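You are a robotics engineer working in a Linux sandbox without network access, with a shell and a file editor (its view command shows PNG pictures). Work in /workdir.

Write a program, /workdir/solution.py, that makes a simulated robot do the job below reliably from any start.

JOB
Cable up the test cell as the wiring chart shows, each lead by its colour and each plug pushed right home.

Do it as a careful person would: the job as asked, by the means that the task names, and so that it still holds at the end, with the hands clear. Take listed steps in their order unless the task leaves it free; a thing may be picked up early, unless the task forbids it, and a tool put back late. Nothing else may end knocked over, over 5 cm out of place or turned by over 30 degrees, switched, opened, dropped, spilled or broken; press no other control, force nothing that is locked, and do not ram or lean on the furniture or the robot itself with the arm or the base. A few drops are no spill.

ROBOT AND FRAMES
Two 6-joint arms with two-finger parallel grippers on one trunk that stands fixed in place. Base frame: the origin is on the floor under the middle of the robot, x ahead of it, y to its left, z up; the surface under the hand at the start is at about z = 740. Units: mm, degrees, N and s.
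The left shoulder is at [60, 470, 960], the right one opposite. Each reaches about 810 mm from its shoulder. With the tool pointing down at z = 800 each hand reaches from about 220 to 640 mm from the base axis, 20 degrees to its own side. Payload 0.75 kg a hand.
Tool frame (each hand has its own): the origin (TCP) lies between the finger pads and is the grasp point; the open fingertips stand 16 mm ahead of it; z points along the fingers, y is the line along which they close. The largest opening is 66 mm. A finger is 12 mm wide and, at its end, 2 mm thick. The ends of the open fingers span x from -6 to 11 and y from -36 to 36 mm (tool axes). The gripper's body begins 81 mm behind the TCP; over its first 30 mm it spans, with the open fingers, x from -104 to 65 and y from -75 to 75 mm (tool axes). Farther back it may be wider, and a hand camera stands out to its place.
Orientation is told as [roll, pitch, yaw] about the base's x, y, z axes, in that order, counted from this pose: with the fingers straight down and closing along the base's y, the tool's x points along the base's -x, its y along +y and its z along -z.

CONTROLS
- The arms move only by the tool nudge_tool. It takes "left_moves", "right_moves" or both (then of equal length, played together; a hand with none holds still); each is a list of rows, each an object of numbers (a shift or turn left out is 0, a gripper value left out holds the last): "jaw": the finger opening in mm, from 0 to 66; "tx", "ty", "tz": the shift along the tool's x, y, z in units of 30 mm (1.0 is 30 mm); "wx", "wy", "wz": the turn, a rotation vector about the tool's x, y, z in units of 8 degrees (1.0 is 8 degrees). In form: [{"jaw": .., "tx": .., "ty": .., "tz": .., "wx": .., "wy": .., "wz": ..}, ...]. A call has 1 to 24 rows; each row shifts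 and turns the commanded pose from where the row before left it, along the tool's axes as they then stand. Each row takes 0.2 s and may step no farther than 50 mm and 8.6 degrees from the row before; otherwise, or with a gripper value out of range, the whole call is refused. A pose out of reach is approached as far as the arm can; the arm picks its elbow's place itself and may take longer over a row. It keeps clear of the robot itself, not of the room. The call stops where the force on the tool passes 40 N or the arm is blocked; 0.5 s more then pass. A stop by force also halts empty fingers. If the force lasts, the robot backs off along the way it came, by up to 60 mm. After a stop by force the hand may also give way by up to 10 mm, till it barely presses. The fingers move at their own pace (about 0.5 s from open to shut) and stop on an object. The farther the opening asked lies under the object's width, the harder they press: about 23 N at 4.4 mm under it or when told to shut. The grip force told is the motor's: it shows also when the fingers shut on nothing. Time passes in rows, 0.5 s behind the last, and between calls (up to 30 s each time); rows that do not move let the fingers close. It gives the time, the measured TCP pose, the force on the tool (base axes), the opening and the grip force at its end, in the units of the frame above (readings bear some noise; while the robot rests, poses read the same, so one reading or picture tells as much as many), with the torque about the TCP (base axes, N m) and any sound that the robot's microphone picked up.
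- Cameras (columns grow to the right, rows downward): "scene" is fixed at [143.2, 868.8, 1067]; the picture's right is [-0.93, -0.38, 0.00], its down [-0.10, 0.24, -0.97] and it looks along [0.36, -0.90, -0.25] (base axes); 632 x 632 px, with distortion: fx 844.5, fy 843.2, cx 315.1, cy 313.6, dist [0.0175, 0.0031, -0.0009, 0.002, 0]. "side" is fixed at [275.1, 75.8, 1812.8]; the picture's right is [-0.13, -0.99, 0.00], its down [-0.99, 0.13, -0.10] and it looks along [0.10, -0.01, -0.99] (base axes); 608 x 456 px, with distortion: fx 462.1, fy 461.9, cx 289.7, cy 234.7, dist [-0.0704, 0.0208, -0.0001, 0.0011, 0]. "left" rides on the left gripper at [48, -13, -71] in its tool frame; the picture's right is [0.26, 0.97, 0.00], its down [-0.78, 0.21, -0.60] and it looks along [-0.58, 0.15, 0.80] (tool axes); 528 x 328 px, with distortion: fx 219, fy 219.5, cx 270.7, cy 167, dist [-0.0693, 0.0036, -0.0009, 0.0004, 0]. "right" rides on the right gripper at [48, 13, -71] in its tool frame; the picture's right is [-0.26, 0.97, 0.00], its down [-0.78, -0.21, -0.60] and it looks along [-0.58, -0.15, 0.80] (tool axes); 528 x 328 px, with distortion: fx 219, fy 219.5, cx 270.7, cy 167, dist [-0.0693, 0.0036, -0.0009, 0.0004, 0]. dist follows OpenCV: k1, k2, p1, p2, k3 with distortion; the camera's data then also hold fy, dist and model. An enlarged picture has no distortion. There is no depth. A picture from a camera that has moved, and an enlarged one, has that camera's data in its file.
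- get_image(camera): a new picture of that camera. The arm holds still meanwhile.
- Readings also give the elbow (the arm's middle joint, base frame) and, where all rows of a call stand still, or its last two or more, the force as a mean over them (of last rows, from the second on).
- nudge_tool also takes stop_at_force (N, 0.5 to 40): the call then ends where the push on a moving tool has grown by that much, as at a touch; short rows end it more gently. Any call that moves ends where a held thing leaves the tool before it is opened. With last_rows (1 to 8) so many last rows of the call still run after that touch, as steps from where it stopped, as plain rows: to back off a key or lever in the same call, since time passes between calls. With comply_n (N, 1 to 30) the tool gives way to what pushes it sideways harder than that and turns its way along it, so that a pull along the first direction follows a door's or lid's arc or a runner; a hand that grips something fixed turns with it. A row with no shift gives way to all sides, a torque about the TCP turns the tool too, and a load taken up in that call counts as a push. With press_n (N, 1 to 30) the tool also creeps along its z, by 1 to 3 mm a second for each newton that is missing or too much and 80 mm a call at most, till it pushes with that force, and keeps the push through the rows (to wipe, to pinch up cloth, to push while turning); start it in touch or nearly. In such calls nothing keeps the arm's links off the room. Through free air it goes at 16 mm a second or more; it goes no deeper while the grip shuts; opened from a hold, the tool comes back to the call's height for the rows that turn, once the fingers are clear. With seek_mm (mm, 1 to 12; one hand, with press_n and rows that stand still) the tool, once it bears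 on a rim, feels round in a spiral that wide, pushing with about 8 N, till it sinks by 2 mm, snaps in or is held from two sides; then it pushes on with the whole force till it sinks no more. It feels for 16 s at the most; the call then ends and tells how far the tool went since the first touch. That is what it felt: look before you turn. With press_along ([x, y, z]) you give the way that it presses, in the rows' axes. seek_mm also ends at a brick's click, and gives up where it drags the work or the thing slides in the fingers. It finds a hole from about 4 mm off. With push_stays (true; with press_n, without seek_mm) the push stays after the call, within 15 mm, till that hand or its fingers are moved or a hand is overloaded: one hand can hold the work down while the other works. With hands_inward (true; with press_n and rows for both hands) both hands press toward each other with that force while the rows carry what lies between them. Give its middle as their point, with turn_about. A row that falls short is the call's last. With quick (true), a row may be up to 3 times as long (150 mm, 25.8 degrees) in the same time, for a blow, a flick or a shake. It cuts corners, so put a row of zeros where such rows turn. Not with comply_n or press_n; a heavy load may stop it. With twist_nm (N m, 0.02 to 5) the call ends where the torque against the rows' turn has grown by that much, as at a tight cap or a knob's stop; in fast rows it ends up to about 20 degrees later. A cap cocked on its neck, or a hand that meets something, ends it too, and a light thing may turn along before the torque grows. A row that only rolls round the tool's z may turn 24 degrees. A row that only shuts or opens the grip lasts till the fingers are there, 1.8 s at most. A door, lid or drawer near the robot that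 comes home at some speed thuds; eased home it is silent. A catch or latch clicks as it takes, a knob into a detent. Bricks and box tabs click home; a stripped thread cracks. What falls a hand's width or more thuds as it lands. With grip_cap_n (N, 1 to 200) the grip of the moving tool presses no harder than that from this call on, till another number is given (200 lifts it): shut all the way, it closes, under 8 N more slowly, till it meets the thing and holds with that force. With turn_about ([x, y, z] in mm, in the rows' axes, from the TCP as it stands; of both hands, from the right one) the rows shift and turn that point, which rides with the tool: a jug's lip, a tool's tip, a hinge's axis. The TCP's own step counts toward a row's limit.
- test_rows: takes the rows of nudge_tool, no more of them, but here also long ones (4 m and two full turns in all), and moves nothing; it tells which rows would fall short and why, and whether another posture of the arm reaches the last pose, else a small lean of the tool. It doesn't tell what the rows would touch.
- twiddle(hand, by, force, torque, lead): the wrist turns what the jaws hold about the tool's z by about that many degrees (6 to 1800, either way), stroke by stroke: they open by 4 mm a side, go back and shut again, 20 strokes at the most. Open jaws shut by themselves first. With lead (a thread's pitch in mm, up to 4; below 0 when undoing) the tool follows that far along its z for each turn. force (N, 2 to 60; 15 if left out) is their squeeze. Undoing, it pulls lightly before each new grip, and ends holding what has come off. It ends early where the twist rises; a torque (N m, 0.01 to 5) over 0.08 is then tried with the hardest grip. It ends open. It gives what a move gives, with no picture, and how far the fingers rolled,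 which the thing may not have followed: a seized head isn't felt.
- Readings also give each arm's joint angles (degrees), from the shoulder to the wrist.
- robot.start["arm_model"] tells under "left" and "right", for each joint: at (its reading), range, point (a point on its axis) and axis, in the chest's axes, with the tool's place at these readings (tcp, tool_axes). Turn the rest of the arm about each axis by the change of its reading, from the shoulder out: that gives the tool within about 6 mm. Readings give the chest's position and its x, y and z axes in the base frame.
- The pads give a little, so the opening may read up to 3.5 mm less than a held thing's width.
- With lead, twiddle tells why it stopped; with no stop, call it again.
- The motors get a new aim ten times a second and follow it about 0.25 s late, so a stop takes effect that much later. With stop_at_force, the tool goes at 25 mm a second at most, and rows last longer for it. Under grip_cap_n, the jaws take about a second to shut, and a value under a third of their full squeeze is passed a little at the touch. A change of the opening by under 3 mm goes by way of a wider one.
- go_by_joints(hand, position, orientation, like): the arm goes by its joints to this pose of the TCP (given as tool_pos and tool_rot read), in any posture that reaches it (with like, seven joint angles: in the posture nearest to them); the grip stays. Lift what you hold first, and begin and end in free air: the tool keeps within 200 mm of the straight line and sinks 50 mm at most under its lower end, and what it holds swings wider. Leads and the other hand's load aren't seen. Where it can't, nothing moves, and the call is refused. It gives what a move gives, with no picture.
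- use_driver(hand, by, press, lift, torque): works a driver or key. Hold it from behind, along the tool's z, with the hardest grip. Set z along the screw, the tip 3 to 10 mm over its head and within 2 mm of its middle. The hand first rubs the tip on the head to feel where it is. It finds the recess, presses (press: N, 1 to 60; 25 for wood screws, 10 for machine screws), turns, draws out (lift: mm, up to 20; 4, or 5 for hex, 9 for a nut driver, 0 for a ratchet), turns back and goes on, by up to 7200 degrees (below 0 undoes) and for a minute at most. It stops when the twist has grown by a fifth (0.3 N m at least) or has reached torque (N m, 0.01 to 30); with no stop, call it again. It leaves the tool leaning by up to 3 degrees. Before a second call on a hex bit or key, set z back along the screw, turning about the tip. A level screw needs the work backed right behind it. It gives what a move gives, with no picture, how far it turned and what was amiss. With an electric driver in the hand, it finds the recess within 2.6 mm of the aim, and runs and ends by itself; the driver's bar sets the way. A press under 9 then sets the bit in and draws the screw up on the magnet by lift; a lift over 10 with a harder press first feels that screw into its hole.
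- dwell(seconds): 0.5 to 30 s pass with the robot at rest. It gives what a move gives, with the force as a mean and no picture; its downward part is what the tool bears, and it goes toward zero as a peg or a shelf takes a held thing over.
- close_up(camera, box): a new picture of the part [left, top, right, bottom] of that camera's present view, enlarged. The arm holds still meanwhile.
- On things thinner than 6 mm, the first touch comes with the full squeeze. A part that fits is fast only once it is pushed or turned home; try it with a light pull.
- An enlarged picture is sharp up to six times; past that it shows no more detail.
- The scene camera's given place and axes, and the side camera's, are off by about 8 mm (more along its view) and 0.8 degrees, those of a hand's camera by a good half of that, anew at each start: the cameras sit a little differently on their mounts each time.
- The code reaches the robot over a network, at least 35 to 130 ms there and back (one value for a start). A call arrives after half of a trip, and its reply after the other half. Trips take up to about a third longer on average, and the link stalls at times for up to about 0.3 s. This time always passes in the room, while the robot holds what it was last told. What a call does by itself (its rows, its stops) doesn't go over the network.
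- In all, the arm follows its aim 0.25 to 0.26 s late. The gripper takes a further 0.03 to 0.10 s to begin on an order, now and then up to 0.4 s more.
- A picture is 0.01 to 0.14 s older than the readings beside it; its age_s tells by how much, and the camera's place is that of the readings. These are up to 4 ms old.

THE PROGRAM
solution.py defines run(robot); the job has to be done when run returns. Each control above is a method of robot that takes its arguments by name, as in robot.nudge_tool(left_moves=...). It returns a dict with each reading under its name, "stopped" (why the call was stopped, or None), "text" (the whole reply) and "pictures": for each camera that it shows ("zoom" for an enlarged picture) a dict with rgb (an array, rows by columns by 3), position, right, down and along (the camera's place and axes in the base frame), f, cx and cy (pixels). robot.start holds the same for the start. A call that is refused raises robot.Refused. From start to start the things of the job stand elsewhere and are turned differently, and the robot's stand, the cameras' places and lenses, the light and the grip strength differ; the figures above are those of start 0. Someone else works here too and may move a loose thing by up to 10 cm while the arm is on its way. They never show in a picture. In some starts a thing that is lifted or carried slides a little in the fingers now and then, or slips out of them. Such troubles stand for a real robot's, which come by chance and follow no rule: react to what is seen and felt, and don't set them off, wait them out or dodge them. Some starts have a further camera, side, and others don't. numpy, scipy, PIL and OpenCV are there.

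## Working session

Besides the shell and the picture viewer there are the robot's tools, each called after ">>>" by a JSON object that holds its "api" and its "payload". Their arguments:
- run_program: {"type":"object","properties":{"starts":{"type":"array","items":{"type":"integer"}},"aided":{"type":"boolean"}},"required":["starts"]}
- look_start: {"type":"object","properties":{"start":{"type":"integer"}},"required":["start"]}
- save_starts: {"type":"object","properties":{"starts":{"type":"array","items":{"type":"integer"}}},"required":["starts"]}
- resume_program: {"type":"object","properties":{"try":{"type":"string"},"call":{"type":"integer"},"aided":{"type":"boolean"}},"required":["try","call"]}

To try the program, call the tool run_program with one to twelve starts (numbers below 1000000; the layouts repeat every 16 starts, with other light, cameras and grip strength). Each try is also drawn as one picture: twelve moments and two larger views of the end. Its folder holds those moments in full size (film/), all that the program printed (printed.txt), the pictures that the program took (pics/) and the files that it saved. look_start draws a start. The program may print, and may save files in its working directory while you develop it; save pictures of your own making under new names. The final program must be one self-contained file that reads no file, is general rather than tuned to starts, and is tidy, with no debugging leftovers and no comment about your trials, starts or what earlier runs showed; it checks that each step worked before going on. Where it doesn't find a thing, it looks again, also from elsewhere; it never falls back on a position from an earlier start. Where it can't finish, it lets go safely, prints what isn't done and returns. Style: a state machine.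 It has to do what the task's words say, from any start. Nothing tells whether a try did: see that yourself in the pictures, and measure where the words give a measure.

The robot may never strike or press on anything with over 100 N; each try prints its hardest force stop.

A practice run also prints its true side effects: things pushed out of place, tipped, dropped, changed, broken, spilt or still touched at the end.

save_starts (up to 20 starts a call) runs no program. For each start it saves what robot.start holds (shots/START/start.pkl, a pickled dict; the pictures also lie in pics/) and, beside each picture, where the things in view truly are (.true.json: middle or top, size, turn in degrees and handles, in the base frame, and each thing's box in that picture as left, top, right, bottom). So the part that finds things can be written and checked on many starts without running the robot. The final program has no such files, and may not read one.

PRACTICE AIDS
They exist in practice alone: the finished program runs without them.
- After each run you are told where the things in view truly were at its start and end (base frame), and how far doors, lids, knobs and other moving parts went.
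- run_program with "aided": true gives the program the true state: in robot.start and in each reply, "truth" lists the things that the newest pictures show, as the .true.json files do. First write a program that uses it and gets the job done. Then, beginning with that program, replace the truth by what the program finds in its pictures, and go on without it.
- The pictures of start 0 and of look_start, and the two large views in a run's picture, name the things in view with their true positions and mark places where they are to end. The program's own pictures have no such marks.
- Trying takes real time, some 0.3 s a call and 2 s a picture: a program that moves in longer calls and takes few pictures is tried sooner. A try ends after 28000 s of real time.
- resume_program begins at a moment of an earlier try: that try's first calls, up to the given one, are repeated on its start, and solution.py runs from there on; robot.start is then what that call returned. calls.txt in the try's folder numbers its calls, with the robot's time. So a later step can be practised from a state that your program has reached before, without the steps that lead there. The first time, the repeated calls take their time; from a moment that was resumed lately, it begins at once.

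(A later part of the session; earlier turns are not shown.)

```bash
cd /workdir && cat p_geom.py p_hand.py dbg.py mk.sh tr.sh
```

```text
from collections import Counter, namedtuple
from itertools import product

import cv2
import numpy as np
from scipy.optimize import least_squares, nnls
from scipy.spatial import ConvexHull
from scipy.spatial.transform import Rotation

# ---------------------------------------------------------------------------------------------
# Poses (4 x 4 matrices, mm) and pictures
# ---------------------------------------------------------------------------------------------


def pose(shift=(0, 0, 0), turn=(0, 0, 0)):
    """A pose from a shift and a rotation vector in degrees."""
    T = np.eye(4)
    T[:3, :3] = cv2.Rodrigues(np.radians(np.array(turn, float)))[0]
    T[:3, 3] = shift
    return T


def inverse(T):
    return np.linalg.inv(T)


def turn_of(T):
    """The rotation vector of a pose, in degrees."""
    return Rotation.from_matrix(T[:3, :3]).as_rotvec(degrees=True)


def twist_of(T):
    return np.r_[T[:3, 3], turn_of(T)]


def heading_of(T):
    return np.degrees(np.arctan2(T[1, 0], T[0, 0]))


def roll_of(T):
    return np.degrees(np.arctan2(T[2, 1], T[2, 2]))


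def levelled(T):
    return pose(T[:3, 3], (0, 0, heading_of(T)))


def rolled(T, angle):
    return T @ pose(turn=(angle, 0, 0))


def raised(T, height):
    return pose((0, 0, height)) @ T


def carry(T, points):
    return np.asarray(points, float) @ T[:3, :3].T + T[:3, 3]


def box_corners(xs, ys, zs):
    return np.array(list(product(xs, ys, zs)), float)


class Picture:
    """A picture with its camera's lens and pose."""

    def __init__(self, data):
        self.rgb = np.ascontiguousarray(data["rgb"])
        self.grey = cv2.cvtColor(self.rgb, cv2.COLOR_RGB2GRAY).astype(np.float32)
        self.size = np.array(self.grey.shape[::-1])
        self.f = data["f"]
        self.K = np.array([[self.f, 0, data["cx"]], [0, data.get("fy", self.f), data["cy"]], [0, 0, 1]])
        self.dist = np.array(data.get("dist", np.zeros(5)), float)
        u, _, v = np.linalg.svd(np.array([data["right"], data["down"], data["along"]], float).T)
        self.pose = pose(data["position"])
        self.pose[:3, :3] = u @ v

    @property
    def eye(self):
        return self.pose[:3, 3]

    def project(self, points):
        local = carry(inverse(self.pose), np.reshape(points, (-1, 3)))
        flat = local[:, :2] / np.maximum(local[:, 2:], 1.0)
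        r2 = np.minimum((flat ** 2).sum(1, keepdims=True), 3.0)
        flat = flat * (1 + self.dist[0] * r2 + self.dist[1] * r2 ** 2)
        return flat * np.diag(self.K)[:2] + self.K[:2, 2]

    def shows(self, points, hiders=()):
        """Which points lie in the picture and behind none of the hiders."""
        pixels = self.project(points)
        shown = ((pixels > 3) & (pixels < self.size - 4)).all(1)
        for hider in hiders:
            shown &= ~hider.meets(self.eye, points, margin=0.6)
        return shown

    def rays(self, pixels):
        flat = cv2.undistortPoints(np.reshape(pixels, (-1, 1, 2)).astype(float), self.K, self.dist)[:, 0]
        return np.c_[flat, np.ones(len(flat))] @ self.pose[:3, :3].T

    def sample(self, image, pixels):
        pixels = pixels.astype(np.float32)
        return cv2.remap(image, pixels[..., 0], pixels[..., 1], cv2.INTER_LINEAR, borderMode=cv2.BORDER_REPLICATE)


def fit_pose(errors, start, prior, spread, rounds=6):
    """The pose that makes errors(pose) small (in units of their noise; outliers lose weight).

    It is held to the prior by spread: six standard deviations, in mm and degrees along the prior's axes.
    Gives the pose and the covariance of these six numbers.
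    """
    x = twist_of(inverse(prior) @ start)
    hold = np.diag(1 / np.square(np.array(spread, float)))

    def at(x):
        return prior @ pose(x[:3], x[3:])

    for _ in range(rounds):
        e = errors(at(x))
        J = np.stack([(errors(at(x + 0.01 * d)) - e) / 0.01 for d in np.eye(6)], 1)
        scale = max(2.0, 2.5 * np.median(np.abs(e)))
        weighted = J.T / (1 + (e / scale) ** 2)
        covariance = np.linalg.inv(weighted @ J + hold)
        x = x - covariance @ (weighted @ e + hold @ x)
    return at(x), covariance


def peak_offset(left, middle, right):
    """Where a parabola through three samples peaks, counted from the middle one."""
    return 0.5 * (left - right) / np.minimum(left - 2 * middle + right, -1e-9)


# ---------------------------------------------------------------------------------------------
# A hand: moving it in spite of the joints' friction, and looking through its camera
# ---------------------------------------------------------------------------------------------

FINGERS_DOWN = np.diag([-1.0, 1.0, -1.0, 1.0])
STILL = {"tx": 0.0}


def tool_pose(place, tilt, heading):
    """The tool's pose with the fingers tilted forward from straight down by that many degrees."""
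    return pose(place, (0, 0, heading)) @ pose(turn=(0, -tilt, 0)) @ FINGERS_DOWN


def gap_between(start, end):
    """The shift and the turn from one pose to another, along the base axes."""
    return np.r_[end[:3, 3] - start[:3, 3], turn_of(end @ inverse(start))]


def moved(T, gap):
    result = pose(turn=gap[3:]) @ T
    result[:3, 3] = T[:3, 3] + gap[:3]
    return result


def shifted(T, shift):
    return pose(shift) @ T


class Arm:
    """The kinematics of an arm. Joint angles are in degrees, without the joint that doesn't turn."""

    # Within these angles the arm is neither stretched nor near a stop, and its wrist is well bent.
    EASY = np.array([(-150, 150), (-80, 57), (52, 160), (-70, 70), (24, 110), (-150, 150)]).T
    STIFFNESS = np.array([3.0, 4.6, 5.5, 1.2, 2.0, 1.2])  # N m per degree

    def __init__(self, model, chest):
        self.turning = np.any(model["axis"], axis=1)
        self.points, self.axes, self.rest, self.range = (np.array(model[key], float)[self.turning]
                                                         for key in ("point", "axis", "at", "range"))
        self.chest = chest
        self.end = pose(model["tcp"], Rotation.from_matrix(np.transpose(model["tool_axes"])).as_rotvec(degrees=True))

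    def at(self, joints, tip=(0, 0, 0)):
        """The tool's pose, and how a point of it moves and turns with each joint."""
        T, points, axes = self.chest, [], []
        for point, axis, angle in zip(self.points, self.axes, joints - self.rest):
            points.append(carry(T, point))
            axes.append(T[:3, :3] @ axis)
            T = T @ pose(point, axis * angle) @ pose(-point)
        T = T @ self.end
        return T, np.c_[np.radians(np.cross(axes, carry(T, tip) - points)), axes].T

    def posture(self, goal, joints):
        """The angles near the given ones that bring the tool to the goal, or as near as they can."""
        for _ in range(30):
            T, J = self.at(joints)
            turns = np.linalg.solve(J.T @ J + 0.002 * np.eye(6), J.T @ gap_between(T, goal))
            joints = np.clip(joints + turns / max(1, np.abs(turns).max() / 15), *self.range.T)
            if np.abs(turns).max() < 0.005:
                break
        return joints

    def strain(self, goal):
        """By how many degrees the posture for a goal lies outside the easy range; large if there is none."""
        joints = self.posture(goal, self.rest)
        short = np.linalg.norm(gap_between(self.at(joints)[0], goal))
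        return np.linalg.norm((joints - np.clip(joints, *self.EASY)) * (1, 1, 0.5, 0.3, 0.6, 1)) + short


class Lag:
    """How far each joint stays behind its command: sag + play * the way it last turned. A Kalman filter."""

    def __init__(self):
        self.state = np.array([(0, 0.12), (-0.85, 0.62), (-0.35, 0.45), (0, 0.22), (0, 0.2), (0, 0.2)])
        self.variance = np.tile(np.diag([0.2, 0.15]) ** 2, (6, 1, 1))

    def expected(self, ways):
        return self.state[:, 0] + ways * self.state[:, 1]

    def learn(self, ways, lags, turned):
        """Take in the lags after a move that turned the joints by so many degrees at most."""
        self.variance += np.diag([0.03 + 0.004 * turned, 0.02 + 0.002 * turned]) ** 2
        surprises = lags - self.expected(ways)
        for joint in np.nonzero(ways * (np.abs(surprises) < 0.8))[0]:
            row = np.array([1, ways[joint]])
            spread = self.variance[joint] @ row
            gain = spread / (row @ spread + ((0.05 if joint < 3 else 0.1) + 0.004 * turned) ** 2)
            self.state[joint] += gain * surprises[joint]
            self.variance[joint] -= np.outer(gain, spread)
        self.state[:, 1] = np.clip(self.state[:, 1], 0.03, 1.2)


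class Hand:
    """One arm with its gripper and camera.

    read: the tool's pose as the motors tell it. aim: the pose last commanded. tool: where the tool is taken to be.
    """

    def __init__(self, robot, side):
        self.robot, self.side = robot, side
        self.out = 1 if side == "left" else -1
        chest = pose(robot.start["chest position"])
        chest[:3, :3] = np.transpose(robot.start["chest axes"])
        self.arm = Arm(robot.start["arm_model"][side], chest)
        self.lag = Lag()
        self.ways = np.zeros(6)  # the way each joint last turned
        self.snaps = 0  # how many were heard
        self.take(robot.start)
        self.lose_aim()
        self.skew = np.eye(4)  # from the read pose to the true one
        self.camera = Picture(robot.start["pictures"][side])
        self.picture = None  # the last one taken
        self.told_mount = self.mount = inverse(self.read) @ self.camera.pose
        self.fronts = {}  # where this hand has seen each device's front

    def take(self, reply):
        self.reply = reply
        turn = Rotation.from_euler("xyz", reply[f"{self.side}_tool_rot"], degrees=True).as_rotvec(degrees=True)
        self.read = pose(reply[f"{self.side}_tool_pos"], turn) @ FINGERS_DOWN
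        self.joints = self.arm.posture(self.read, np.array(reply[f"{self.side}_joint angles"])[self.arm.turning])
        self.force = np.array(reply[f"{self.side}_contact_force"], float)
        self.gap = reply[f"{self.side}_finger_gap"]
        self.snaps += sum(line.startswith("heard") and ("snap" in line or "click" in line)
                          for line in reply["text"].splitlines())

    @property
    def tool(self):
        return self.read @ self.skew

    @property
    def hiders(self):
        return Fingers(self.gap).at(self.tool)

    def strain(self, target):
        return self.arm.strain(target @ inverse(self.skew))

    def lose_aim(self):
        """The robot has changed its command by itself: guess it till it can be set anew."""
        self.aim = self.arm.at(self.joints + self.lag.expected(self.ways))[0]
        self.aim_known = False

    def set_aim(self, aim, joints):
        """Command a pose outright, by way of the joints. False if that was refused or stopped."""
        like = np.zeros(len(self.arm.turning))
        like[self.arm.turning] = joints
        turn = Rotation.from_matrix((aim @ FINGERS_DOWN)[:3, :3]).as_euler("xyz", degrees=True)
        try:
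            self.take(self.robot.go_by_joints(hand=self.side, position=aim[:3, 3].tolist(), orientation=turn.tolist(),
                                              like=like.tolist()))
        except self.robot.Refused:
            return False
        self.aim, self.aim_known = aim, True
        if self.reply["stopped"]:
            self.lose_aim()
        return self.aim_known

    def swing(self, target):
        """Go to a pose through free air by the joints, whatever the posture is now."""
        joints = self.arm.posture(target @ inverse(self.skew), self.arm.rest)
        self.ways = np.sign(joints - self.joints)
        return self.set_aim(self.arm.at(joints + self.lag.expected(self.ways))[0], joints)

    def send(self, rows, **options):
        """Play rows. False if they were stopped or fell short."""
        self.take(self.robot.nudge_tool(**{f"{self.side}_moves": rows}, **options))
        if self.reply["stopped"] or "out of reach" in self.reply["text"]:
            self.lose_aim()
            return False
        return True

    def follow(self, legs, jaw=None):
        """Lead the aim straight through some (pose, most mm a row), easing in and out."""
        path = [self.aim]
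        for end, pace in legs:
            start = path[-1]
            gap = gap_between(start, end)
            count = int(np.ceil(1.57 * max(np.linalg.norm(gap[:3]) / pace, np.linalg.norm(gap[3:]) / min(7, pace / 3))))
            path += [moved(start, gap * np.sin(np.pi / 2 * (k + 1) / count) ** 2) for k in range(count)]
        steps = [twist_of(inverse(a) @ b) / (30, 30, 30, 8, 8, 8) for a, b in zip(path, path[1:])]
        rows = [dict(zip(("tx", "ty", "tz", "wx", "wy", "wz"), step.tolist())) for step in steps] + [STILL]
        if jaw is not None:
            rows[0] = dict(rows[0], jaw=jaw)
        self.aim = path[-1]
        return all(self.send(rows[first:first + 24]) for first in range(0, len(rows), 24))

    def turn_joints(self, joints, ways, pace, jaw=None):
        """Take up the slack, then move to a posture, leading each joint by as much as its friction holds it back."""
        before = self.joints
        lags = np.where(ways != 0, self.lag.expected(ways), self.arm.posture(self.aim, before) - before)
        arrived = self.follow([(self.arm.at(before + lags)[0], 25), (self.arm.at(joints + lags)[0], pace)], jaw)
        went = self.joints - before
        turned = ways * (went * ways > 0.06)
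        self.ways = np.where(ways != 0, ways, self.ways)
        if self.aim_known:
            self.lag.learn(turned, self.arm.posture(self.aim, self.joints) - self.joints, np.abs(went[:3]).max())
        else:
            self.set_aim(self.aim, self.joints)
        return arrived

    def step(self, target, pace=30, jaw=None):
        """One straight move to the target. False if it was stopped."""
        goal = target @ inverse(self.skew)
        joints = self.arm.posture(goal, self.joints)
        gap = gap_between(self.read, goal)
        shortly_before = self.arm.posture(moved(goal, -gap * min(1, 25 / max(np.linalg.norm(gap[:3]), 1))), joints)
        ending = joints - shortly_before
        return self.turn_joints(joints, np.sign(ending) * (np.abs(joints - self.joints) > 0.04), pace, jaw)

    def advance(self, target, tip, way):
        """A short move along a way that brings a point of the tool onto its mark and turns no joint back."""
        J = self.arm.at(self.joints, tip)[1]
        rates = np.linalg.lstsq(J, np.r_[way, 0, 0, 0], rcond=1e-3)[0]
        ways = np.where((np.abs(rates) * np.linalg.norm(J[:3], axis=0) > 0.1) | (self.ways == 0), np.sign(rates), self.ways)
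        weights = np.diag([5.0, 5, 5, 1.5, 1.5, 1.5])
        weights[:3, :3] -= 3.5 * np.outer(way, way)
        turns = nnls(weights @ J * ways, weights @ gap_between(self.tool @ pose(tip), target @ pose(tip)))[0]
        return self.turn_joints(self.joints + ways * turns, ways, 4)

    def go(self, target, within=10.0, pace=30, jaw=None, steps=3):
        """Move till the tool is within so many mm of the target. False if it was stopped or stays far off."""
        for _ in range(steps):
            if not self.step(target, pace, jaw):
                return False
            miss = gap_between(self.tool, target)
            if np.linalg.norm(miss[:3]) < within and np.linalg.norm(miss[3:]) < within + 0.5:
                return True
            pace, jaw = min(pace, 4 + np.linalg.norm(miss[:3]) / 3), None
        return np.linalg.norm(miss[:3]) < within + 5

    def bear(self, target, tip, force, ways):
        """Aim at the target with each joint wound up so that, held there, the tip pushes with just that force."""
        joints = self.arm.posture(target @ inverse(self.skew), self.joints)
        load = np.degrees(self.arm.at(joints, tip)[1][:3]).T @ force / 1000 / self.arm.STIFFNESS
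        return self.follow([(self.arm.at(joints + self.lag.expected(ways) + load)[0], 6)])

    def set_jaw(self, jaw):
        self.send([{"jaw": jaw}, STILL, STILL])

    def look(self, points=None, margin=8.0):
        """An enlarged picture round the points with a margin in mm, or the whole view, taken at rest."""
        for _ in range(3):
            self.camera.pose = self.tool @ self.mount
            box = np.r_[0, 0, self.camera.size]
            if points is not None:
                pixels = self.camera.project(points)
                room = margin * self.camera.f / np.linalg.norm(np.mean(points, 0) - self.camera.eye)
                low = np.clip(pixels.min(0) - room, 0, self.camera.size - 40)
                box = np.r_[low, np.clip(pixels.max(0) + room, low + 40, self.camera.size)]
            picture = Picture(self.robot.close_up(camera=self.side, box=[int(edge) for edge in box])["pictures"]["zoom"])
            if np.linalg.norm(picture.eye - (self.read @ self.told_mount)[:3, 3]) < 1.5:
                break
            self.send([STILL] * 3)
        picture.pose = self.camera.pose
        self.picture = picture
        return picture

    def find_fingertips(self):
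        """Learn how the camera truly sits on the gripper from where it sees the fingertips."""
        picture = self.look(carry(self.tool, box_corners([-8, 10], [-self.gap / 2, self.gap / 2], [0, 16])), 14)
        seen, share = Fingers(self.gap).refine(picture, self.tool, (6, 6, 6, 0.2, 0.2, 0.2), (12, 10, 7, 5, 3, 2, 1, 0.6))
        if share > 0.8:
            self.mount = inverse(seen) @ picture.pose
        return share > 0.8

    def calibrate(self, sightings):
        """Fit the skew to sightings of upright fronts, (name, read pose, pose from the tool); gives their poses."""
        names = sorted({name for name, _, _ in sightings})

        def places(x):
            return {name: pose((*p[:2], SOCKET_LEVEL), (0, 0, p[2])) for name, p in zip(names, x[6:].reshape(-1, 3))}

        def errors(x):
            skew, known = pose(x[:3], x[3:6]), places(x)
            misses = [twist_of(inverse(known[name]) @ read @ skew @ seen) / (2, 2, 2, 0.7, 1.5, 1.2)
                      for name, read, seen in sightings]
            return np.concatenate([x[:6] / (6, 6, 6, 4, 4, 4), *misses])

        latest = {name: read @ self.skew @ seen for name, read, seen in sightings}
        start = np.concatenate([twist_of(self.skew), *((*latest[n][:2, 3], heading_of(latest[n])) for n in names)])
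        x = least_squares(errors, start, loss="soft_l1").x
        self.skew = pose(x[:3], x[3:6])
        return places(x)


# ---- development wrapper ----
import pickle as _pk, time as _time, io as _io, base64 as _b64, zlib as _zl, copy as _cp, traceback as _tb
np.set_printoptions(linewidth=200,suppress=True,precision=2)
_LOG=[]; _N=[0]; _STEPS=[]; _SNAPS={}; _J=[None]; _S=['']; _PICS={}
def _note(tag,**k): _LOG.append((tag,_N[0],k))
def _wrap(cls,name,after):
    f=getattr(cls,name)
    def g(self,*a,**k):
        r=f(self,*a,**k); after(self,r,*a,**k); return r
    g.__name__=name; setattr(cls,name,g)
def _extra(r): return [l for l in r['text'].split('\n') if not l.startswith(('left_','right_','chest','time','left joints','right joints','stops so far'))]
def _nose():
    j=_J[0]
    try: return carry(inverse(j.mouth)@j.hand.tool,j.tip) if j.held is not None and j.socket else None
    except Exception: return None
def _sent(H,r,rows,**k):
    e=_extra(H.reply)
    if 'press_n' in k: _note('press',k=k,nose=_nose(),text=e,colour=_J[0].lead.colour,socket=_J[0].socket,F=H.force)
    if e or 'press_n' in k: print(f"   [{_N[0]}]",{a:b for a,b in k.items() if a!='press_along'},'F',H.force,'gap',H.gap,e,('nose',_nose()) if 'press_n' in k else '')
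_wrap(Hand,'send',_sent)
def _aimed(H,r,*a):
    e=_extra(H.reply)
    if e or not r: print(f"   [{_N[0]}] set_aim",r,e)
_wrap(Hand,'set_aim',_aimed)
def _stepped(kind):
    def f(H,r,target,*a,**k):
        _STEPS.append(dict(side=H.side,n=_N[0],target=target,tool=H.tool,read=H.read,aim=H.aim,joints=H.joints,F=H.force,lag=H.lag.state.copy(),ways=H.ways.copy(),state=_S[0],kind=kind,nose=_nose()))
        m=gap_between(target,H.tool)
        if _S[0] in('align','sight'): print(f"   [{_N[0]}] {kind} nose",_nose(),'turn',m[3:],'F',H.force,H.gap)
        elif _S[0] in('grasp','withdraw','carry','release','put_down') or np.linalg.norm(m[:3])>10: print(f"   [{_N[0]}] {kind} to",target[:3,3].round(),'miss',m,'F',H.force,H.gap)
    return f
_wrap(Hand,'step',_stepped('step')); _wrap(Hand,'advance',_stepped('adv'))
def _bore(H,r,target,tip,force,ways):
    job=_J[0]; M=np.array(H.reply[H.side+'_wrist_torque']); S=job.mouth; lag=H.arm.posture(H.aim,H.joints)-H.joints
    print(f"   [{_N[0]}] bear {np.linalg.norm(force):.0f} nose",_nose(),turn_of(inverse(S)@H.tool@job.held).round(1),'F',(H.force@S[:3,:3]).round(1),'M',M)
    _note('bear',force=np.linalg.norm(force),F=H.force,M=M,lag=lag,exp=H.lag.expected(ways),joints=H.joints,J=H.arm.at(H.joints)[1],nose=_nose(),S=S,side=H.side,socket=job.socket,colour=job.lead.colour,snaps=H.snaps,relax=np.isscalar(ways),pushes=job.pushes,ways=H.ways.copy())
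_wrap(Hand,'bear',_bore)
_wrap(Hand,'find_fingertips',lambda H,r:print('   tips',r,H.mount[:3,3]))
_wrap(Hand,'calibrate',lambda H,r,s:print('     skew',twist_of(H.skew)))
_wrap(Hand,'set_jaw',lambda H,r,j:print(f'   [{_N[0]}] jaw',j,H.gap,'F',H.force))
_wrap(Job,'best_grip',lambda J,r,*a:print('   grip',r))
def _pic(p): return dict(n=p.n,pose=p.pose.copy())
def _front(F,r,pic,guess,spread,slacks=(),hiders=(),about=0):
    name=[n for n,f in FRONTS.items() if f is F][0]; A=pose((0,about,0)); H=_J[0].hand
    print(f'   [{pic.n}] front',name,twist_of(inverse(guess@A)@r[0]@A),len(r[1]),'/',len(F.marks))
    _note('front',pic=_pic(pic),name=name,guess=guess,T=r[0],marks=r[1],tool=H.tool,gap=H.gap,about=about,held=_J[0].held,colour=_J[0].lead.colour,state=_S[0],spread=spread,slacks=slacks)
_wrap(Front,'refine',_front)
_wrap(Front,'search',lambda F,r,pic,*a:print(f'   [{pic.n}] search',round(r[1],2),twist_of(r[0])))
def _plug(P,r,pic,guesses,spread,*a,**k):
    if r[0] is None: print(f'   [{pic.n}] plug none'); return
    guess=r[0]
    H=_J[0].hand; g=_J[0].grip or Grip(22,0,0,4.5); nom=inverse(grasp_on(P,np.eye(4),g._replace(swivel=0,lean=0)))@pose((P.GRIP,0,0))
    print(f'   [{pic.n}] plug',round(r[1],2),twist_of(r[0]),'in hand',twist_of(inverse(H.tool@nom)@r[0]@pose((P.GRIP,0,0))),('SEAT',twist_of(inverse(_J[0].mouth)@r[0])) if _S[0]=='check' else '')
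    _note('plug',pic=_pic(pic),colour=P.colour,guess=guess,T=r[0],share=r[1],tool=H.tool,gap=H.gap,state=_S[0],spread=spread,mouth=_J[0].mouth)
_wrap(Plug,'best_fit',_plug)
_wrap(Plug,'sightings',lambda P,r,pic,fr,*a:(print(f'   [{pic.n}] sightings',[((inverse(_J[0].row)@T)[:2,3].round().tolist(),round(heading_of(inverse(_J[0].row)@T)),round(q,2)) for T,q in r]),_note('sight',pic=_pic(pic),colour=P.colour,frame=fr,span=a,found=r)))
def _looked(H,r,*a,**k): r.n=_N[0]; _PICS[r.n]=(cv2.imencode('.jpg',r.rgb,[cv2.IMWRITE_JPEG_QUALITY,97,cv2.IMWRITE_JPEG_SAMPLING_FACTOR,cv2.IMWRITE_JPEG_SAMPLING_FACTOR_444])[1],r.K,r.pose.copy(),_S[0])
_wrap(Hand,'look',_looked)
class _Robot:
    def __init__(s,r): s._r=r
    def __getattr__(s,n):
        v=getattr(s._r,n)
        if n in('start','Refused'): return v
        def g(**k):
            _N[0]+=1; return v(**k)
        return g
def _named():
    d={n:c for n,c in globals().items() if isinstance(c,type) and n in('Job','Hand','Arm','Lag','Picture','Grip','Lead')}
    d.update({'plug'+n:p for n,p in PLUGS.items()}); return d
def _freeze(job):
    names={id(v):k for k,v in _named().items()}
    class P(_pk.Pickler):
        def persistent_id(s,o):
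            if isinstance(o,_Robot): return 'robot'
            if isinstance(o,np.ndarray) and o.size>5000: return 'none'
            return names.get(id(o))
    b=_io.BytesIO(); P(b,2).dump(job); return _zl.compress(b.getvalue())
def _thaw(blob,robot):
    names=dict(_named(),robot=robot,none=None)
    class U(_pk.Unpickler):
        def persistent_load(s,k): return names[k]
    return U(_io.BytesIO(_zl.decompress(blob))).load()
_RESUME=None; _PROBE=None; _UNTIL=None
def run(robot):
    t=_time.time(); robot=_Robot(robot)
    if _RESUME:
        _N[0],name,blob=_RESUME; job=_thaw(_b64.b64decode(blob),robot); state=getattr(job,name)
    else:
        job=Job(robot); state=job.choose
    _J[0]=job
    try:
        if _PROBE: state=_PROBE(job)
        while state:
            _S[0]=state.__name__
            _SNAPS[_N[0]]=(_S[0],_freeze(job))
            if _UNTIL and _UNTIL(job,_S[0]): break
            print(f'[{_N[0]}] {_S[0]}',job.lead.colour if job.lead else '',job.socket if _S[0] in('approach','push','check') else '',f"t={job.hand.reply['time'] if job.hand else 0}")
            state=state()
    except Exception: print(_tb.format_exc())
    finally:
        _pk.dump(dict(log=_LOG,pics=_PICS,steps=_STEPS,snaps=_SNAPS,fronts={s:h.fronts for s,h in job.hands.items()}),open('log.pkl','wb'))
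        print('SUMMARY home',len(job.home),'picks',sum(job.tries.values()),'calls',_N[0],'real',round(_time.time()-t),'cpu',round(_time.process_time()))
cat p_geom.py p_face.py p_plug.py p_cell.py p_hand.py "$@" > solution.py
# usage: tr.sh RUN  -> troubles and withdraws per start
for d in runs/$(printf %03d $1)_start*; do echo "== $d"; grep -E "lead: |withdraw|Not done|SUMMARY|Traceback|Error" $d/printed.txt | cut -c1-150 | uniq -c | head -${2:-30}; done
```

```bash
cd /workdir && cat p_face.py p_plug.py p_cell.py
```

```text
# ---------------------------------------------------------------------------------------------
# Device fronts: drawn from their lettering and found by matching that drawing
# ---------------------------------------------------------------------------------------------

# Advance, left edge and right edge of each capital, in hundredths of the letter height.
PLAIN = {"A": (97, 0, 97), "B": (97, 12, 89), "C": (105, 7, 99), "E": (97, 12, 91), "G": (113, 7, 102),
         "H": (105, 12, 93), "I": (40, 13, 27), "K": (97, 12, 95), "L": (81, 12, 76), "M": (121, 12, 109),
         "N": (105, 12, 93), "O": (113, 7, 106), "P": (97, 12, 89), "R": (105, 12, 98), "S": (97, 7, 90),
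         "T": (89, 3, 85), "W": (137, 1, 137), " ": (40, 0, 0)}
BOLD = {"A": (105, 4, 101), "B": (105, 10, 98), "E": (97, 10, 91), "L": (89, 10, 84), "N": (105, 10, 95),
        "O": (113, 6, 107), "P": (97, 10, 92), "S": (97, 4, 91), "T": (89, 2, 87), "U": (105, 9, 96),
        "1": (81, 9, 55), "2": (81, 5, 75)}
KERNING = {"TA": -11, "AT": -11, "TO": -3, "P ": -3, "L ": -5}
SOCKET_SIZE = {"round": (9.95, 9.95), "usb": (13.9, 6.28), "lan": (13.3, 8.63), "spare": (13.6, 9.71)}
SOCKET_RIM = 0.8
DRAWN = 12  # pixels per mm of a drawing


def letter_mask(letter, width, height, stroke):
    """A capital of that size in pixels, 0 to 1."""
    thin = np.zeros((400, 400), np.uint8)
    cv2.putText(thin, letter, (40, 300), cv2.FONT_HERSHEY_SIMPLEX, 10, 255, 1)
    rows, cols = np.nonzero(thin)
    line = np.ones((round(height), round(width)), np.uint8)
    edge = (stroke - 1) / 2
    cols = edge + (cols - cols.min()) / max(np.ptp(cols), 1) * (line.shape[1] - stroke)
    rows = edge + (rows - rows.min()) / np.ptp(rows) * (line.shape[0] - stroke)
    line[rows.round().astype(int), cols.round().astype(int)] = 0
    return np.clip(stroke / 2 + 0.5 - cv2.distanceTransform(line, cv2.DIST_L2, 5), 0, 1)


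class Front:
    """The front of a device. Its frame: x into the device, y left, z up, origin in the middle at socket height.

    shades: grey of the housing and of the print. words: (text, font, middle y, base line z, height).
    sockets: name -> (y, kind).
    """

    def __init__(self, width, shades, words, sockets):
        self.width, self.sockets = width, sockets
        self.half = np.array([width / 2, 36.0])
        self.drawing = np.full(np.round(2 * DRAWN * self.half[::-1]).astype(int), shades[0], np.float32)
        self.marks = []  # (y, z, half width, half height) of the pieces that are matched one by one
        for word in words:
            self._write(*word, shades[1])
        for y, kind in sockets.values():
            self._draw_socket(y, kind)
        self.marks = np.array(self.marks)

    def _paint(self, mask, y, z, shade):
        middle = (self.half - (y, z)) * DRAWN - np.array(mask.shape[::-1]) / 2
        cover = cv2.warpAffine(mask.astype(np.float32), np.c_[np.eye(2), middle], self.drawing.shape[::-1])
        self.drawing += cover * (shade - self.drawing)

    def _write(self, text, font, y, z, height, shade):
        steps = [font[c][0] + KERNING.get(text[i:i + 2], 0) for i, c in enumerate(text)]
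        starts = np.cumsum([0] + steps[:-1]) - sum(steps) / 2
        stroke = (0.2 if font is BOLD else 0.125) * height
        for letter, start in zip(text, starts):
            left, right = (start + np.array(font[letter][1:])) * height / 100
            if right > left:
                place = (y - (left + right) / 2, z + height / 2)
                self._paint(letter_mask(letter, *(DRAWN * np.array([right - left, height, stroke]))), *place, shade)
                self.marks.append((*place, max(right - left, 0.6 * height) / 2 + 0.8, height / 2 + 1.0))

    def _draw_socket(self, y, kind):
        width, height = SOCKET_SIZE[kind]
        u, v = np.abs(np.mgrid[-150:151, -150:151][::-1]) / DRAWN
        outside = np.hypot(u, v) - width / 2 if kind == "round" else np.maximum(u - width / 2, v - height / 2)
        self._paint(np.clip(0.5 - (outside - SOCKET_RIM / 2) * DRAWN, 0, 1), y, 0, 140)
        self._paint(np.clip(0.5 - (outside + SOCKET_RIM / 2) * DRAWN, 0, 1), y, 0, 25)
        for side in (-1, 1):
            for level in (-1, 1):
                self.marks.append((y + side * width / 3, level * height / 3, width / 6 + 1.5, height / 6 + 1.5))

    def outline(self):
        return box_corners([0], [-self.half[0], self.half[0]], [-self.half[1], self.half[1]])

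    def _scaled(self, scale, blur):
        """The drawing at that many pixels per mm, with its middle pixel on the origin."""
        soft = cv2.GaussianBlur(self.drawing, (0, 0), blur * DRAWN)
        reach = np.floor(self.half * scale).astype(int)
        back = np.c_[np.eye(2) * DRAWN / scale, (self.half - reach / scale) * DRAWN - 0.5]
        return cv2.warpAffine(soft, back, 2 * reach + 1, flags=cv2.WARP_INVERSE_MAP | cv2.INTER_LINEAR,
                              borderMode=cv2.BORDER_REPLICATE), reach

    @staticmethod
    def _head_on(picture, grey, T, scale, reach):
        """An enlarged picture, redrawn as a head-on view of the plane of a front at T."""
        local = inverse(picture.pose) @ T
        grid = np.array([[-1 / scale, 0, reach[0] / scale], [0, -1 / scale, reach[1] / scale], [0, 0, 1]])
        return cv2.warpPerspective(grey, picture.K @ local[:3, 1:] @ grid, 2 * np.asarray(reach) + 1,
                                   flags=cv2.WARP_INVERSE_MAP | cv2.INTER_LINEAR, borderMode=cv2.BORDER_REPLICATE)

    def search(self, picture, guess, slack, headings=(0,)):
        """The best match of the whole front within slack (mm along x, y, z) of the guess, and its score."""
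        def detail(image):
            image = np.log(image + 15)
            return cv2.GaussianBlur(image, (0, 0), 0.8) - cv2.GaussianBlur(image, (0, 0), 4)

        drawing, reach = self._scaled(1, 0.5)
        drawing = detail(drawing)[4:-4, 4:-4]
        margin = np.array(slack[1:], int)
        distance = np.linalg.norm(guess[:3, 3] - picture.eye)
        grey = cv2.GaussianBlur(picture.grey, (0, 0), max(0.3, 0.4 * picture.f / distance))
        steps = int(np.ceil(slack[0] / (0.035 * distance)))
        best = (-1, guess)
        for depth in np.linspace(-slack[0], slack[0], 2 * steps + 1):
            for heading in headings:
                for roll in (-6, -3, 0, 3, 6):
                    T = guess @ pose((depth, 0, 0), (0, 0, heading)) @ pose(turn=(roll, 0, 0))
                    view = detail(self._head_on(picture, grey, T, 1, reach - 4 + margin))
                    _, score, _, at = cv2.minMaxLoc(cv2.matchTemplate(view, drawing, cv2.TM_CCOEFF_NORMED))
                    if score > best[0]:
                        best = (score, T @ pose((0, *(margin - at))))
        return best[1], best[0]

    def match(self, picture, T, slack, hiders):
        """The marks that show within slack mm of where T puts them: their numbers and their pixels."""
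        sharpness = picture.f / np.linalg.norm(T[:3, 3] - picture.eye)
        scale = min(1.3 * sharpness, 6.0, 25 / slack)
        blur = max(0.7 / scale, 0.06 * slack)
        drawing, reach = self._scaled(scale, np.hypot(blur, 0.6 / sharpness))
        room = int(np.ceil(slack * scale)) + 1
        grey = cv2.GaussianBlur(picture.grey, (0, 0), blur * sharpness)
        view = self._head_on(picture, grey, T, scale, reach + room)
        shown = np.ones(len(self.marks), bool)
        for corner in ((-1, -1), (-1, 1), (1, -1), (1, 1)):
            points = carry(T, np.c_[np.zeros(len(shown)), self.marks[:, :2] + 0.7 * self.marks[:, 2:] * corner])
            shown &= picture.shows(points, hiders)
        numbers, places = [], []
        for n in np.nonzero(shown)[0]:
            mark = self.marks[n]
            low = np.maximum(np.round(reach - (mark[:2] + mark[2:]) * scale), 0).astype(int)
            high = np.minimum(np.round(reach - (mark[:2] - mark[2:]) * scale), 2 * reach).astype(int) + 1
            piece = drawing[low[1]:high[1], low[0]:high[0]]
            around = view[low[1]:high[1] + 2 * room, low[0]:high[0] + 2 * room]
            scores = cv2.matchTemplate(around, piece, cv2.TM_CCOEFF_NORMED)
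            _, score, _, (col, row) = cv2.minMaxLoc(scores)
            if score < 0.72 or not (0 < col < 2 * room and 0 < row < 2 * room):
                continue
            if around[row:row + piece.shape[0], col:col + piece.shape[1]].std() < 0.15 * piece.std():
                continue
            shift = (col + peak_offset(*scores[row, col - 1:col + 2]), row + peak_offset(*scores[row - 1:row + 2, col]))
            numbers.append(n)
            places.append((0, *(mark[:2] - (np.array(shift) - room) / scale)))
        return np.array(numbers, int), picture.project(carry(T, np.reshape(places, (-1, 3))))

    def refine(self, picture, guess, spread, slacks=(4, 2, 1, 0.7), hiders=(), about=0.0):
        """The pose that fits the marks in the picture, and the marks that agree with it.

        The guess is held with that spread about the point of the front at y = about.
        """
        T = guess
        pivot = pose((0, about, 0))
        noise = np.hypot(0.08 * picture.f / np.linalg.norm((guess @ pivot)[:3, 3] - picture.eye), 0.15)
        for slack in slacks:
            numbers, pixels = self.match(picture, T, slack, hiders)
            if len(numbers) < 3:
                return guess, numbers[:0]
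            points = np.c_[np.zeros(len(numbers)), self.marks[numbers, :2] - (about, 0)]

            def errors(P):
                return (picture.project(carry(P, points)) - pixels).ravel() / noise

            T = fit_pose(errors, T @ pivot, guess @ pivot, spread)[0] @ inverse(pivot)
        return T, numbers[np.hypot(*errors(T @ pivot).reshape(-1, 2).T) < 3.5]

# ---------------------------------------------------------------------------------------------
# Plugs and fingers: a few convex parts whose outline is fitted to a picture
# ---------------------------------------------------------------------------------------------


def tint(picture, colour):
    """How strongly each pixel shows that colour."""
    if colour == "black":
        return -40 * np.log(picture.rgb.max(2).astype(np.float32) + 10)
    mix = {"red": (1, -1, 0), "green": (-1, 1, 0), "yellow": (0.3, 0.7, -1), "white": (0.3, 0.4, 0.3)}[colour]
    return picture.rgb.astype(np.float32) @ np.array(mix, np.float32)


def colour_share(rgb, shown, colour):
    """How much each pixel of a view of the table is of a lead's colour, 0 to 1."""
    grey = rgb.mean(2)
    lit = shown & (grey > 0.6 * np.percentile(grey[shown], 75))
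    r, g, b = np.moveaxis(rgb / np.median(rgb[lit], 0), 2, 0)
    if colour == "white":
        table = cv2.medianBlur(np.where(lit, np.clip(100 * g, 0, 255), 100).astype(np.uint8), 51) / 100
        share = (np.minimum(np.minimum(r, g), b) / table - 1.06) / 0.14
    else:
        excess, full = {"red": (r - 1.3 * g, 0.25), "green": (g - np.maximum(r, b), 0.17),
                        "yellow": (np.minimum(r, g) - b, 0.2)}[colour]
        share = (excess / (r + g + b + 0.15) / full - 0.15) / 0.85
    return (np.clip(share, 0, 1) * shown).astype(np.float32)


class Solid:
    """A convex part, given by its corners."""

    def __init__(self, corners):
        self.corners = np.array(corners, float)
        self.planes = np.unique(ConvexHull(self.corners).equations.round(5), axis=0)

    def meets(self, eye, points, reach=1.0, margin=0.0):
        """Which rays from the eye meet the part before they are reach times as long as the way to the points."""
        room = margin - (self.planes[:, :3] @ eye + self.planes[:, 3])
        rate = (points - eye) @ self.planes[:, :3].T
        cross = room / np.where(np.abs(rate) < 1e-9, 1e-9, rate)
        enter = np.where(rate < 0, cross, 0).max(1)
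        leave = np.where(rate >= 0, cross, reach).min(1)
        return enter < np.minimum(leave, reach)

    def outline(self, eye, spacing):
        """Points along the part's silhouette as seen from the eye, and the silhouette's direction there."""
        sight = self.corners.mean(0) - eye
        across = np.linalg.svd(sight[None])[2][1:]
        rays = self.corners - eye
        flat = rays @ across.T / (rays @ sight)[:, None] * (sight @ sight)
        order = cv2.convexHull(flat.astype(np.float32), returnPoints=False)[:, 0]
        order = np.r_[order, order[0]]
        run = np.r_[0, np.cumsum(np.linalg.norm(np.diff(flat[order], axis=0), axis=1))]
        marks = np.arange(spacing / 2, run[-1], spacing)
        side = np.searchsorted(run, marks) - 1
        ways = np.diff(self.corners[order], axis=0)[side]
        points = self.corners[order][side] + ways * ((marks - run[side]) / np.diff(run)[side])[:, None]
        return points, ways / np.linalg.norm(ways, axis=1, keepdims=True)


class OtherLeads:
    """The leads of other colours in a picture, as things that hide a plug near the pose T."""

    def __init__(self, picture, colour, T):
        self.picture = picture
        sharpness = picture.f / np.linalg.norm(T[:3, 3] - picture.eye)
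        rgb = cv2.resize(picture.rgb, None, fx=1.5 / sharpness, fy=1.5 / sharpness, interpolation=cv2.INTER_AREA)
        shares = [colour_share(rgb.astype(np.float32) + 4, np.ones(rgb.shape[:2], bool), other)
                  for other in ("red", "green", "yellow", "white") if other != colour]
        cover = cv2.morphologyEx(np.max(shares, 0), cv2.MORPH_OPEN, np.ones((3, 3)))
        self.cover = cv2.resize(cv2.dilate(cover, cv2.getStructuringElement(cv2.MORPH_ELLIPSE, (5, 5))), picture.size)

    def meets(self, eye, points, margin=0.0):
        return self.picture.sample(self.cover, self.picture.project(points)[None])[0] > 0.45


def prism(section, back, front, bevel=0.0):
    """A prism along x over the corners (y, z) of a section, its edges rounded off."""
    section = np.array(section, float)
    if not bevel:
        return Solid([(x, *p) for x in (back, front) for p in section])
    core = section * (1 - bevel / np.abs(section).max(0))
    ball = [(np.sin(a), np.cos(a) * np.cos(b), np.cos(a) * np.sin(b))
            for a in np.radians([-90, -45, 0, 45, 90]) for b in np.radians(np.arange(0, 360, 30))]
    points = np.array([(x, *p) for x in (back + bevel, front - bevel) for p in core])
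    points = np.unique((points[:, None] + bevel * np.array(ball)).reshape(-1, 3).round(6), axis=0)
    return Solid(points[ConvexHull(points).vertices])


def oblong(width, height):
    return [(y * width / 2, z * height / 2) for y in (-1, 1) for z in (-1, 1)]


def polygon(radius, sides):
    angles = 2 * np.pi * np.arange(sides) / sides
    return radius * np.c_[np.sin(angles), np.cos(angles)]


class Shape:
    """A thing of one colour. Its kinds tell their outline: points, directions, inner points, which are coloured."""

    colour = None

    def outline(self, eye):
        raise NotImplementedError

    def edges(self, picture, T, slack, hiders=()):
        """The picture's edges within slack mm of the outline at T: model points, pixels, normals and noise."""
        eye = carry(inverse(T), picture.eye)
        outline = self.outline(eye)
        shown = picture.shows(carry(T, outline[0]), hiders)
        points, ways, inner, coloured = (column[shown] for column in outline)
        pixels = picture.project(carry(T, points))
        if not shown.any():
            return points, pixels, pixels, np.zeros(0), 0
        sharpness = picture.f / np.linalg.norm(eye)
        along = picture.project(carry(T, points + 0.1 * ways)) - pixels
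        along /= np.maximum(np.linalg.norm(along, axis=1, keepdims=True), 1e-9)
        normals = along[:, ::-1] * (1, -1)
        normals *= np.sign(((pixels - picture.project(carry(T, inner))) * normals).sum(1))[:, None]
        step = max(0.5, slack * sharpness / 24)
        count = int(np.ceil(max(slack * sharpness, 2.0) / step))
        offsets = np.arange(-count - 2, count + 3) * step
        grid = pixels[:, None] + offsets[:, None] * normals[:, None]
        blur = max(0.7, step)
        slopes = []
        for image in (tint(picture, self.colour), picture.grey):
            image = cv2.GaussianBlur(image, (0, 0), blur)
            profile = sum(picture.sample(image, grid + k * along[:, None]) for k in (-blur, 0, blur)) / 3
            slopes.append((profile[:, :-2] - profile[:, 2:]) / (2 * step) * blur)
        slope = np.where(coloured[:, None], slopes[0], np.abs(slopes[1]))
        middle = slope[:, 1:-1]
        peaks = np.where((middle >= slope[:, :-2]) & (middle > slope[:, 2:]), middle, 0)
        best = (peaks * (1 - 0.5 * (offsets[2:-2] / offsets[-2]) ** 2)).argmax(1)
        rows = np.arange(len(best))
        strength = peaks[rows, best]
        shift = offsets[2 + best] + step * peak_offset(*(slope[rows, best + k] for k in range(3)))
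        good = strength > 1.5
        noise = np.hypot(0.07 * sharpness, 0.3 + 3 / np.maximum(strength, 1)) * np.where(coloured, 1, 2)
        return points[good], (pixels + shift[:, None] * normals)[good], normals[good], noise[good], len(points)

    def refine(self, picture, guess, spread, slacks=(4, 3, 2, 1, 0.6), hiders=(), prior=None):
        """The pose whose outline fits the picture, and the share of the outline that lies on an edge."""
        T = guess
        for slack in slacks:
            points, pixels, normals, noise, count = self.edges(picture, T, slack, hiders)
            if len(points) < 12:
                return guess, 0.0

            def errors(P):
                return ((picture.project(carry(P, points)) - pixels) * normals).sum(1) / noise

            T = fit_pose(errors, T, guess if prior is None else prior, spread, 4)[0]
        return T, (np.abs(errors(T)) < 2.5).sum() / count


class Fingers(Shape):
    """The two fingers at an opening, in the tool's frame."""

    colour = "black"

    def __init__(self, gap):
        self.parts = [Solid([(x, side * (gap / 2 + y), 16 - back) for back in (0, 60)
                             for x in (8.5 + 0.198 * back, -1.43 - 0.364 * back)
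                             for y in (0.103 * back, 1.72 + 0.448 * back)]) for side in (-1, 1)]

    def outline(self, eye):
        points, ways = (np.concatenate(column) for column in zip(*(part.outline(eye, 1.0) for part in self.parts)))
        inner = np.array([part.corners.mean(0) for part in self.parts])[(points[:, 1] > 0).astype(int)]
        ends = points[:, 2] > -12
        return points[ends], ways[ends], inner[ends], ends[ends]

    def at(self, T):
        return [Solid(carry(T, part.corners)) for part in self.parts]


class Plug(Shape):
    """A plug. Its frame: x toward the nose, z up as it lies, origin on the shoulder behind the nose."""

    LENGTH = 28  # of the body, from the shoulder back
    GRIP = -18  # where the fingers take it

    def __init__(self, colour, width, height, nose, collar=0):
        self.colour, self.width, self.height = colour, width, height
        self.nose_length, self.collar = nose[0], collar
        self.round = len(nose) == 2
        section = polygon(1, 6) * (width / np.sqrt(3), height / 2) if self.round else oblong(width, height)
        end = -self.LENGTH - 10
        self.coloured = [prism(section, -self.LENGTH, -collar, 0.65 if self.round else 1.85),
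                         Solid([(x, *p) for x, r in ((-self.LENGTH, 4.45), (end, 2.95)) for p in polygon(r, 20)])]
        self.bare = [prism(polygon(nose[1] / 2, 20) if self.round else oblong(*nose[1:]), 0, nose[0])]
        if collar:
            self.bare.append(prism(section, -collar, 0))
        self.cord = prism(polygon(3.55, 8), end - 25, end + 0.5)

    def outline(self, eye):
        found = []
        for part in self.coloured + self.bare:
            points, ways = part.outline(eye, 0.7)
            shown = np.ones(len(points), bool)
            for other in self.coloured + self.bare + [self.cord]:
                if other is part:
                    continue
                if part in self.coloured and other in self.bare:
                    shown &= ~other.meets(eye, points, 0.999, -0.3)
                else:
                    shown &= ~other.meets(eye, points, 3.0, 0.3 if part in self.coloured or other in self.bare else 0.6)
            found.append((points[shown], ways[shown], np.tile(part.corners.mean(0), (shown.sum(), 1)),
                          np.full(shown.sum(), part in self.coloured)))
        return [np.concatenate(column) for column in zip(*found)]

    def corners(self):
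        return box_corners([-self.LENGTH - 10, self.nose_length], [-self.width / 2, self.width / 2],
                           [-self.height / 2, self.height / 2])

    def at(self, T):
        return [Solid(carry(T, part.corners)) for part in self.coloured + self.bare + [self.cord]]

    def spine(self, T, back=30):
        """Points along the plug at T, from its nose to so far behind its shoulder."""
        return carry(T, box_corners(range(10, -back - 1, -10), [0], [0]))

    def best_fit(self, picture, guesses, spread, hiders, prior=lambda guess: guess):
        """The best of the fits from several guesses, at any roll if the plug is round, and its share of the outline."""
        best = (None, 0.0)
        for guess in guesses:
            for roll in (0, 20, -20) if self.round else (0,):
                start = rolled(guess, roll)
                for slacks in ((1.5, 1, 0.6), (5, 3, 2, 1, 0.6)):
                    fit = self.refine(picture, start, spread, slacks, hiders, prior(start))
                    if fit[1] > best[1] + 0.02:
                        best = fit
                    if best[1] > 0.93:
                        return best
        return best

    def _pattern(self, heading):
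        """A filter that answers to the plug as seen from above, at one pixel per mm about its grip."""
        cells = box_corners(range(-38, 39), range(-38, 39), [0])
        x, y = carry(pose((self.GRIP, 0, 0), (0, 0, -heading)), cells)[:, :2].T
        y, half, front = np.abs(y), self.width / 2, -self.collar
        body = (x < front - 1) & (x > 1 - self.LENGTH) & (y < half - 1)
        cord = (x < -self.LENGTH) & (x > -self.LENGTH - 18) & (y < 2.5)
        flanks = (x < front) & (x > -self.LENGTH) & (y > half + 3) & (y < half + 6)
        flanks |= (x < -self.LENGTH - 5) & (x > -self.LENGTH - 14) & (y > 6) & (y < 10)
        ahead = (x > front + 4) & (x < front + 20) & (y < half)
        pattern = body / body.sum() + 0.3 * cord / cord.sum() - 0.6 * flanks / flanks.sum() - 0.4 * ahead / ahead.sum()
        return pattern.reshape(77, 77).astype(np.float32)

    def sightings(self, picture, frame, xs, ys):
        """Likely poses of such plugs on the table, over these ranges of x and y in a level frame: (pose, score)."""
        xs, ys = np.arange(*xs), np.arange(*ys)
        level = TABLE + self.height / 2 - frame[2, 3]
        points = carry(frame, np.stack(np.meshgrid(xs, ys, [level], indexing="ij"), -1).reshape(-1, 3))
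        shown = picture.shows(points).reshape(len(xs), len(ys))
        if shown.mean() < 0.02:
            return []
        rgb = picture.sample(picture.rgb, picture.project(points).reshape(len(xs), len(ys), 2))
        share = colour_share(rgb.astype(np.float32) + 4, shown, self.colour)
        headings = np.arange(-180, 180, 10)
        answers = np.array([cv2.filter2D(share, -1, self._pattern(h), borderType=cv2.BORDER_CONSTANT) for h in headings])
        best = answers.max(0)
        found = []
        while best.max() > 0.75 and len(found) < 5:
            i, j = np.unravel_index(best.argmax(), best.shape)
            grip = frame @ pose((xs[i], ys[j], level), (0, 0, headings[answers[:, i, j].argmax()]))
            found.append((grip @ pose((-self.GRIP, 0, 0)), float(best[i, j])))
            best[np.hypot(xs[:, None] - xs[i], ys - ys[j]) < 20] = 0
        return found

# ---------------------------------------------------------------------------------------------
# The test cell
# ---------------------------------------------------------------------------------------------

TABLE = 740.0
SOCKET_LEVEL = TABLE + 40
TALLEST = 86  # the highest device, over the sockets

FRONTS = {
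    "stop station": Front(74, (130, 25), [("STOP", BOLD, 0.13, 17.49, 11.19), ("STOP STATION", PLAIN, -0.11, -29.65, 6.12)],
                          {"STOP": (0, "round")}),
    "enabling switch": Front(76.6, (170, 25), [("ENABLE", BOLD, 0.29, 19.31, 7.75),
                                               ("ENABLING SWITCH", PLAIN, -0.07, -28.95, 5.02)], {"ENABLE": (0, "round")}),
    "controller": Front(235.7, (40, 200), [("ENABLE", BOLD, 85.3, 19.22, 7.79), ("STOP", BOLD, 30.11, 17.43, 11.34),
                                           ("LAN", BOLD, -29.72, 17.18, 11.67), ("USB", BOLD, -84.79, 17.39, 11.32),
                                           ("CELL CONTROLLER", PLAIN, 0.25, -31.33, 9.37)],
                        {"ENABLE": (85, "round"), "STOP": (30, "round"), "LAN": (-30, "lan"), "USB": (-85, "usb")}),
    "cell camera": Front(69.4, (90, 200), [("USB", BOLD, 0.35, 17.54, 11.4), ("CELL CAMERA", PLAIN, 0.32, -29.53, 5.85)],
                         {"USB": (0, "usb")}),
    "network switch": Front(126.8, (55, 200), [("1", BOLD, 32.45, 17.5, 12.12), ("2", BOLD, -31.4, 17.37, 12.11),
                                               ("NETWORK SWITCH", PLAIN, 0.49, -30.8, 8.25)],
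                            {"1": (32, "spare"), "2": (-32, "lan")}),
}

PLUGS = {
    "red": Plug("red", 12.7, 14.9, (10.8, 8.2), collar=8),
    "green": Plug("green", 12.7, 14.9, (10.8, 8.2), collar=8),
    "white": Plug("white", 17, 12.3, (11, 11.75, 4.8)),
    "yellow": Plug("yellow", 15, 12, (12, 11.3, 6.4)),
}

# The wiring chart, with the hand on whose side each lead runs.
Lead = namedtuple("Lead", "colour side sockets")
WIRING = [
    Lead("green", "left", (("controller", "ENABLE"), ("enabling switch", "ENABLE"))),
    Lead("red", "left", (("controller", "STOP"), ("stop station", "STOP"))),
    Lead("white", "right", (("controller", "USB"), ("cell camera", "USB"))),
    Lead("yellow", "right", (("controller", "LAN"), ("network switch", "2"))),
]


def cable_path(here, there):
    """How a cable lies between two sockets at these places along the row: points (x, y) of its half next to the first."""
    span = abs(there - here)
    reach, bulge = 370 - span / 3, 0.42 * (380 - span) * np.sign(there - here)
    t = np.linspace(0, 0.5, 30)[:, None]
    return (np.c_[(1 - t) ** 3, 3 * t * (1 - t) ** 2, 3 * t ** 2 * (1 - t), t ** 3]
            @ np.array([(0, here), (-reach, here - bulge), (-reach, there + bulge), (0, there)]))


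def clearance(points, others):
    """How far some points (x, y) keep from each of the other sets of points; more than 40 mm is as good as 40."""
    return min([40.0] + [np.linalg.norm(points[:, None, :2] - other[:, :2], axis=2).min() for other in others])
```

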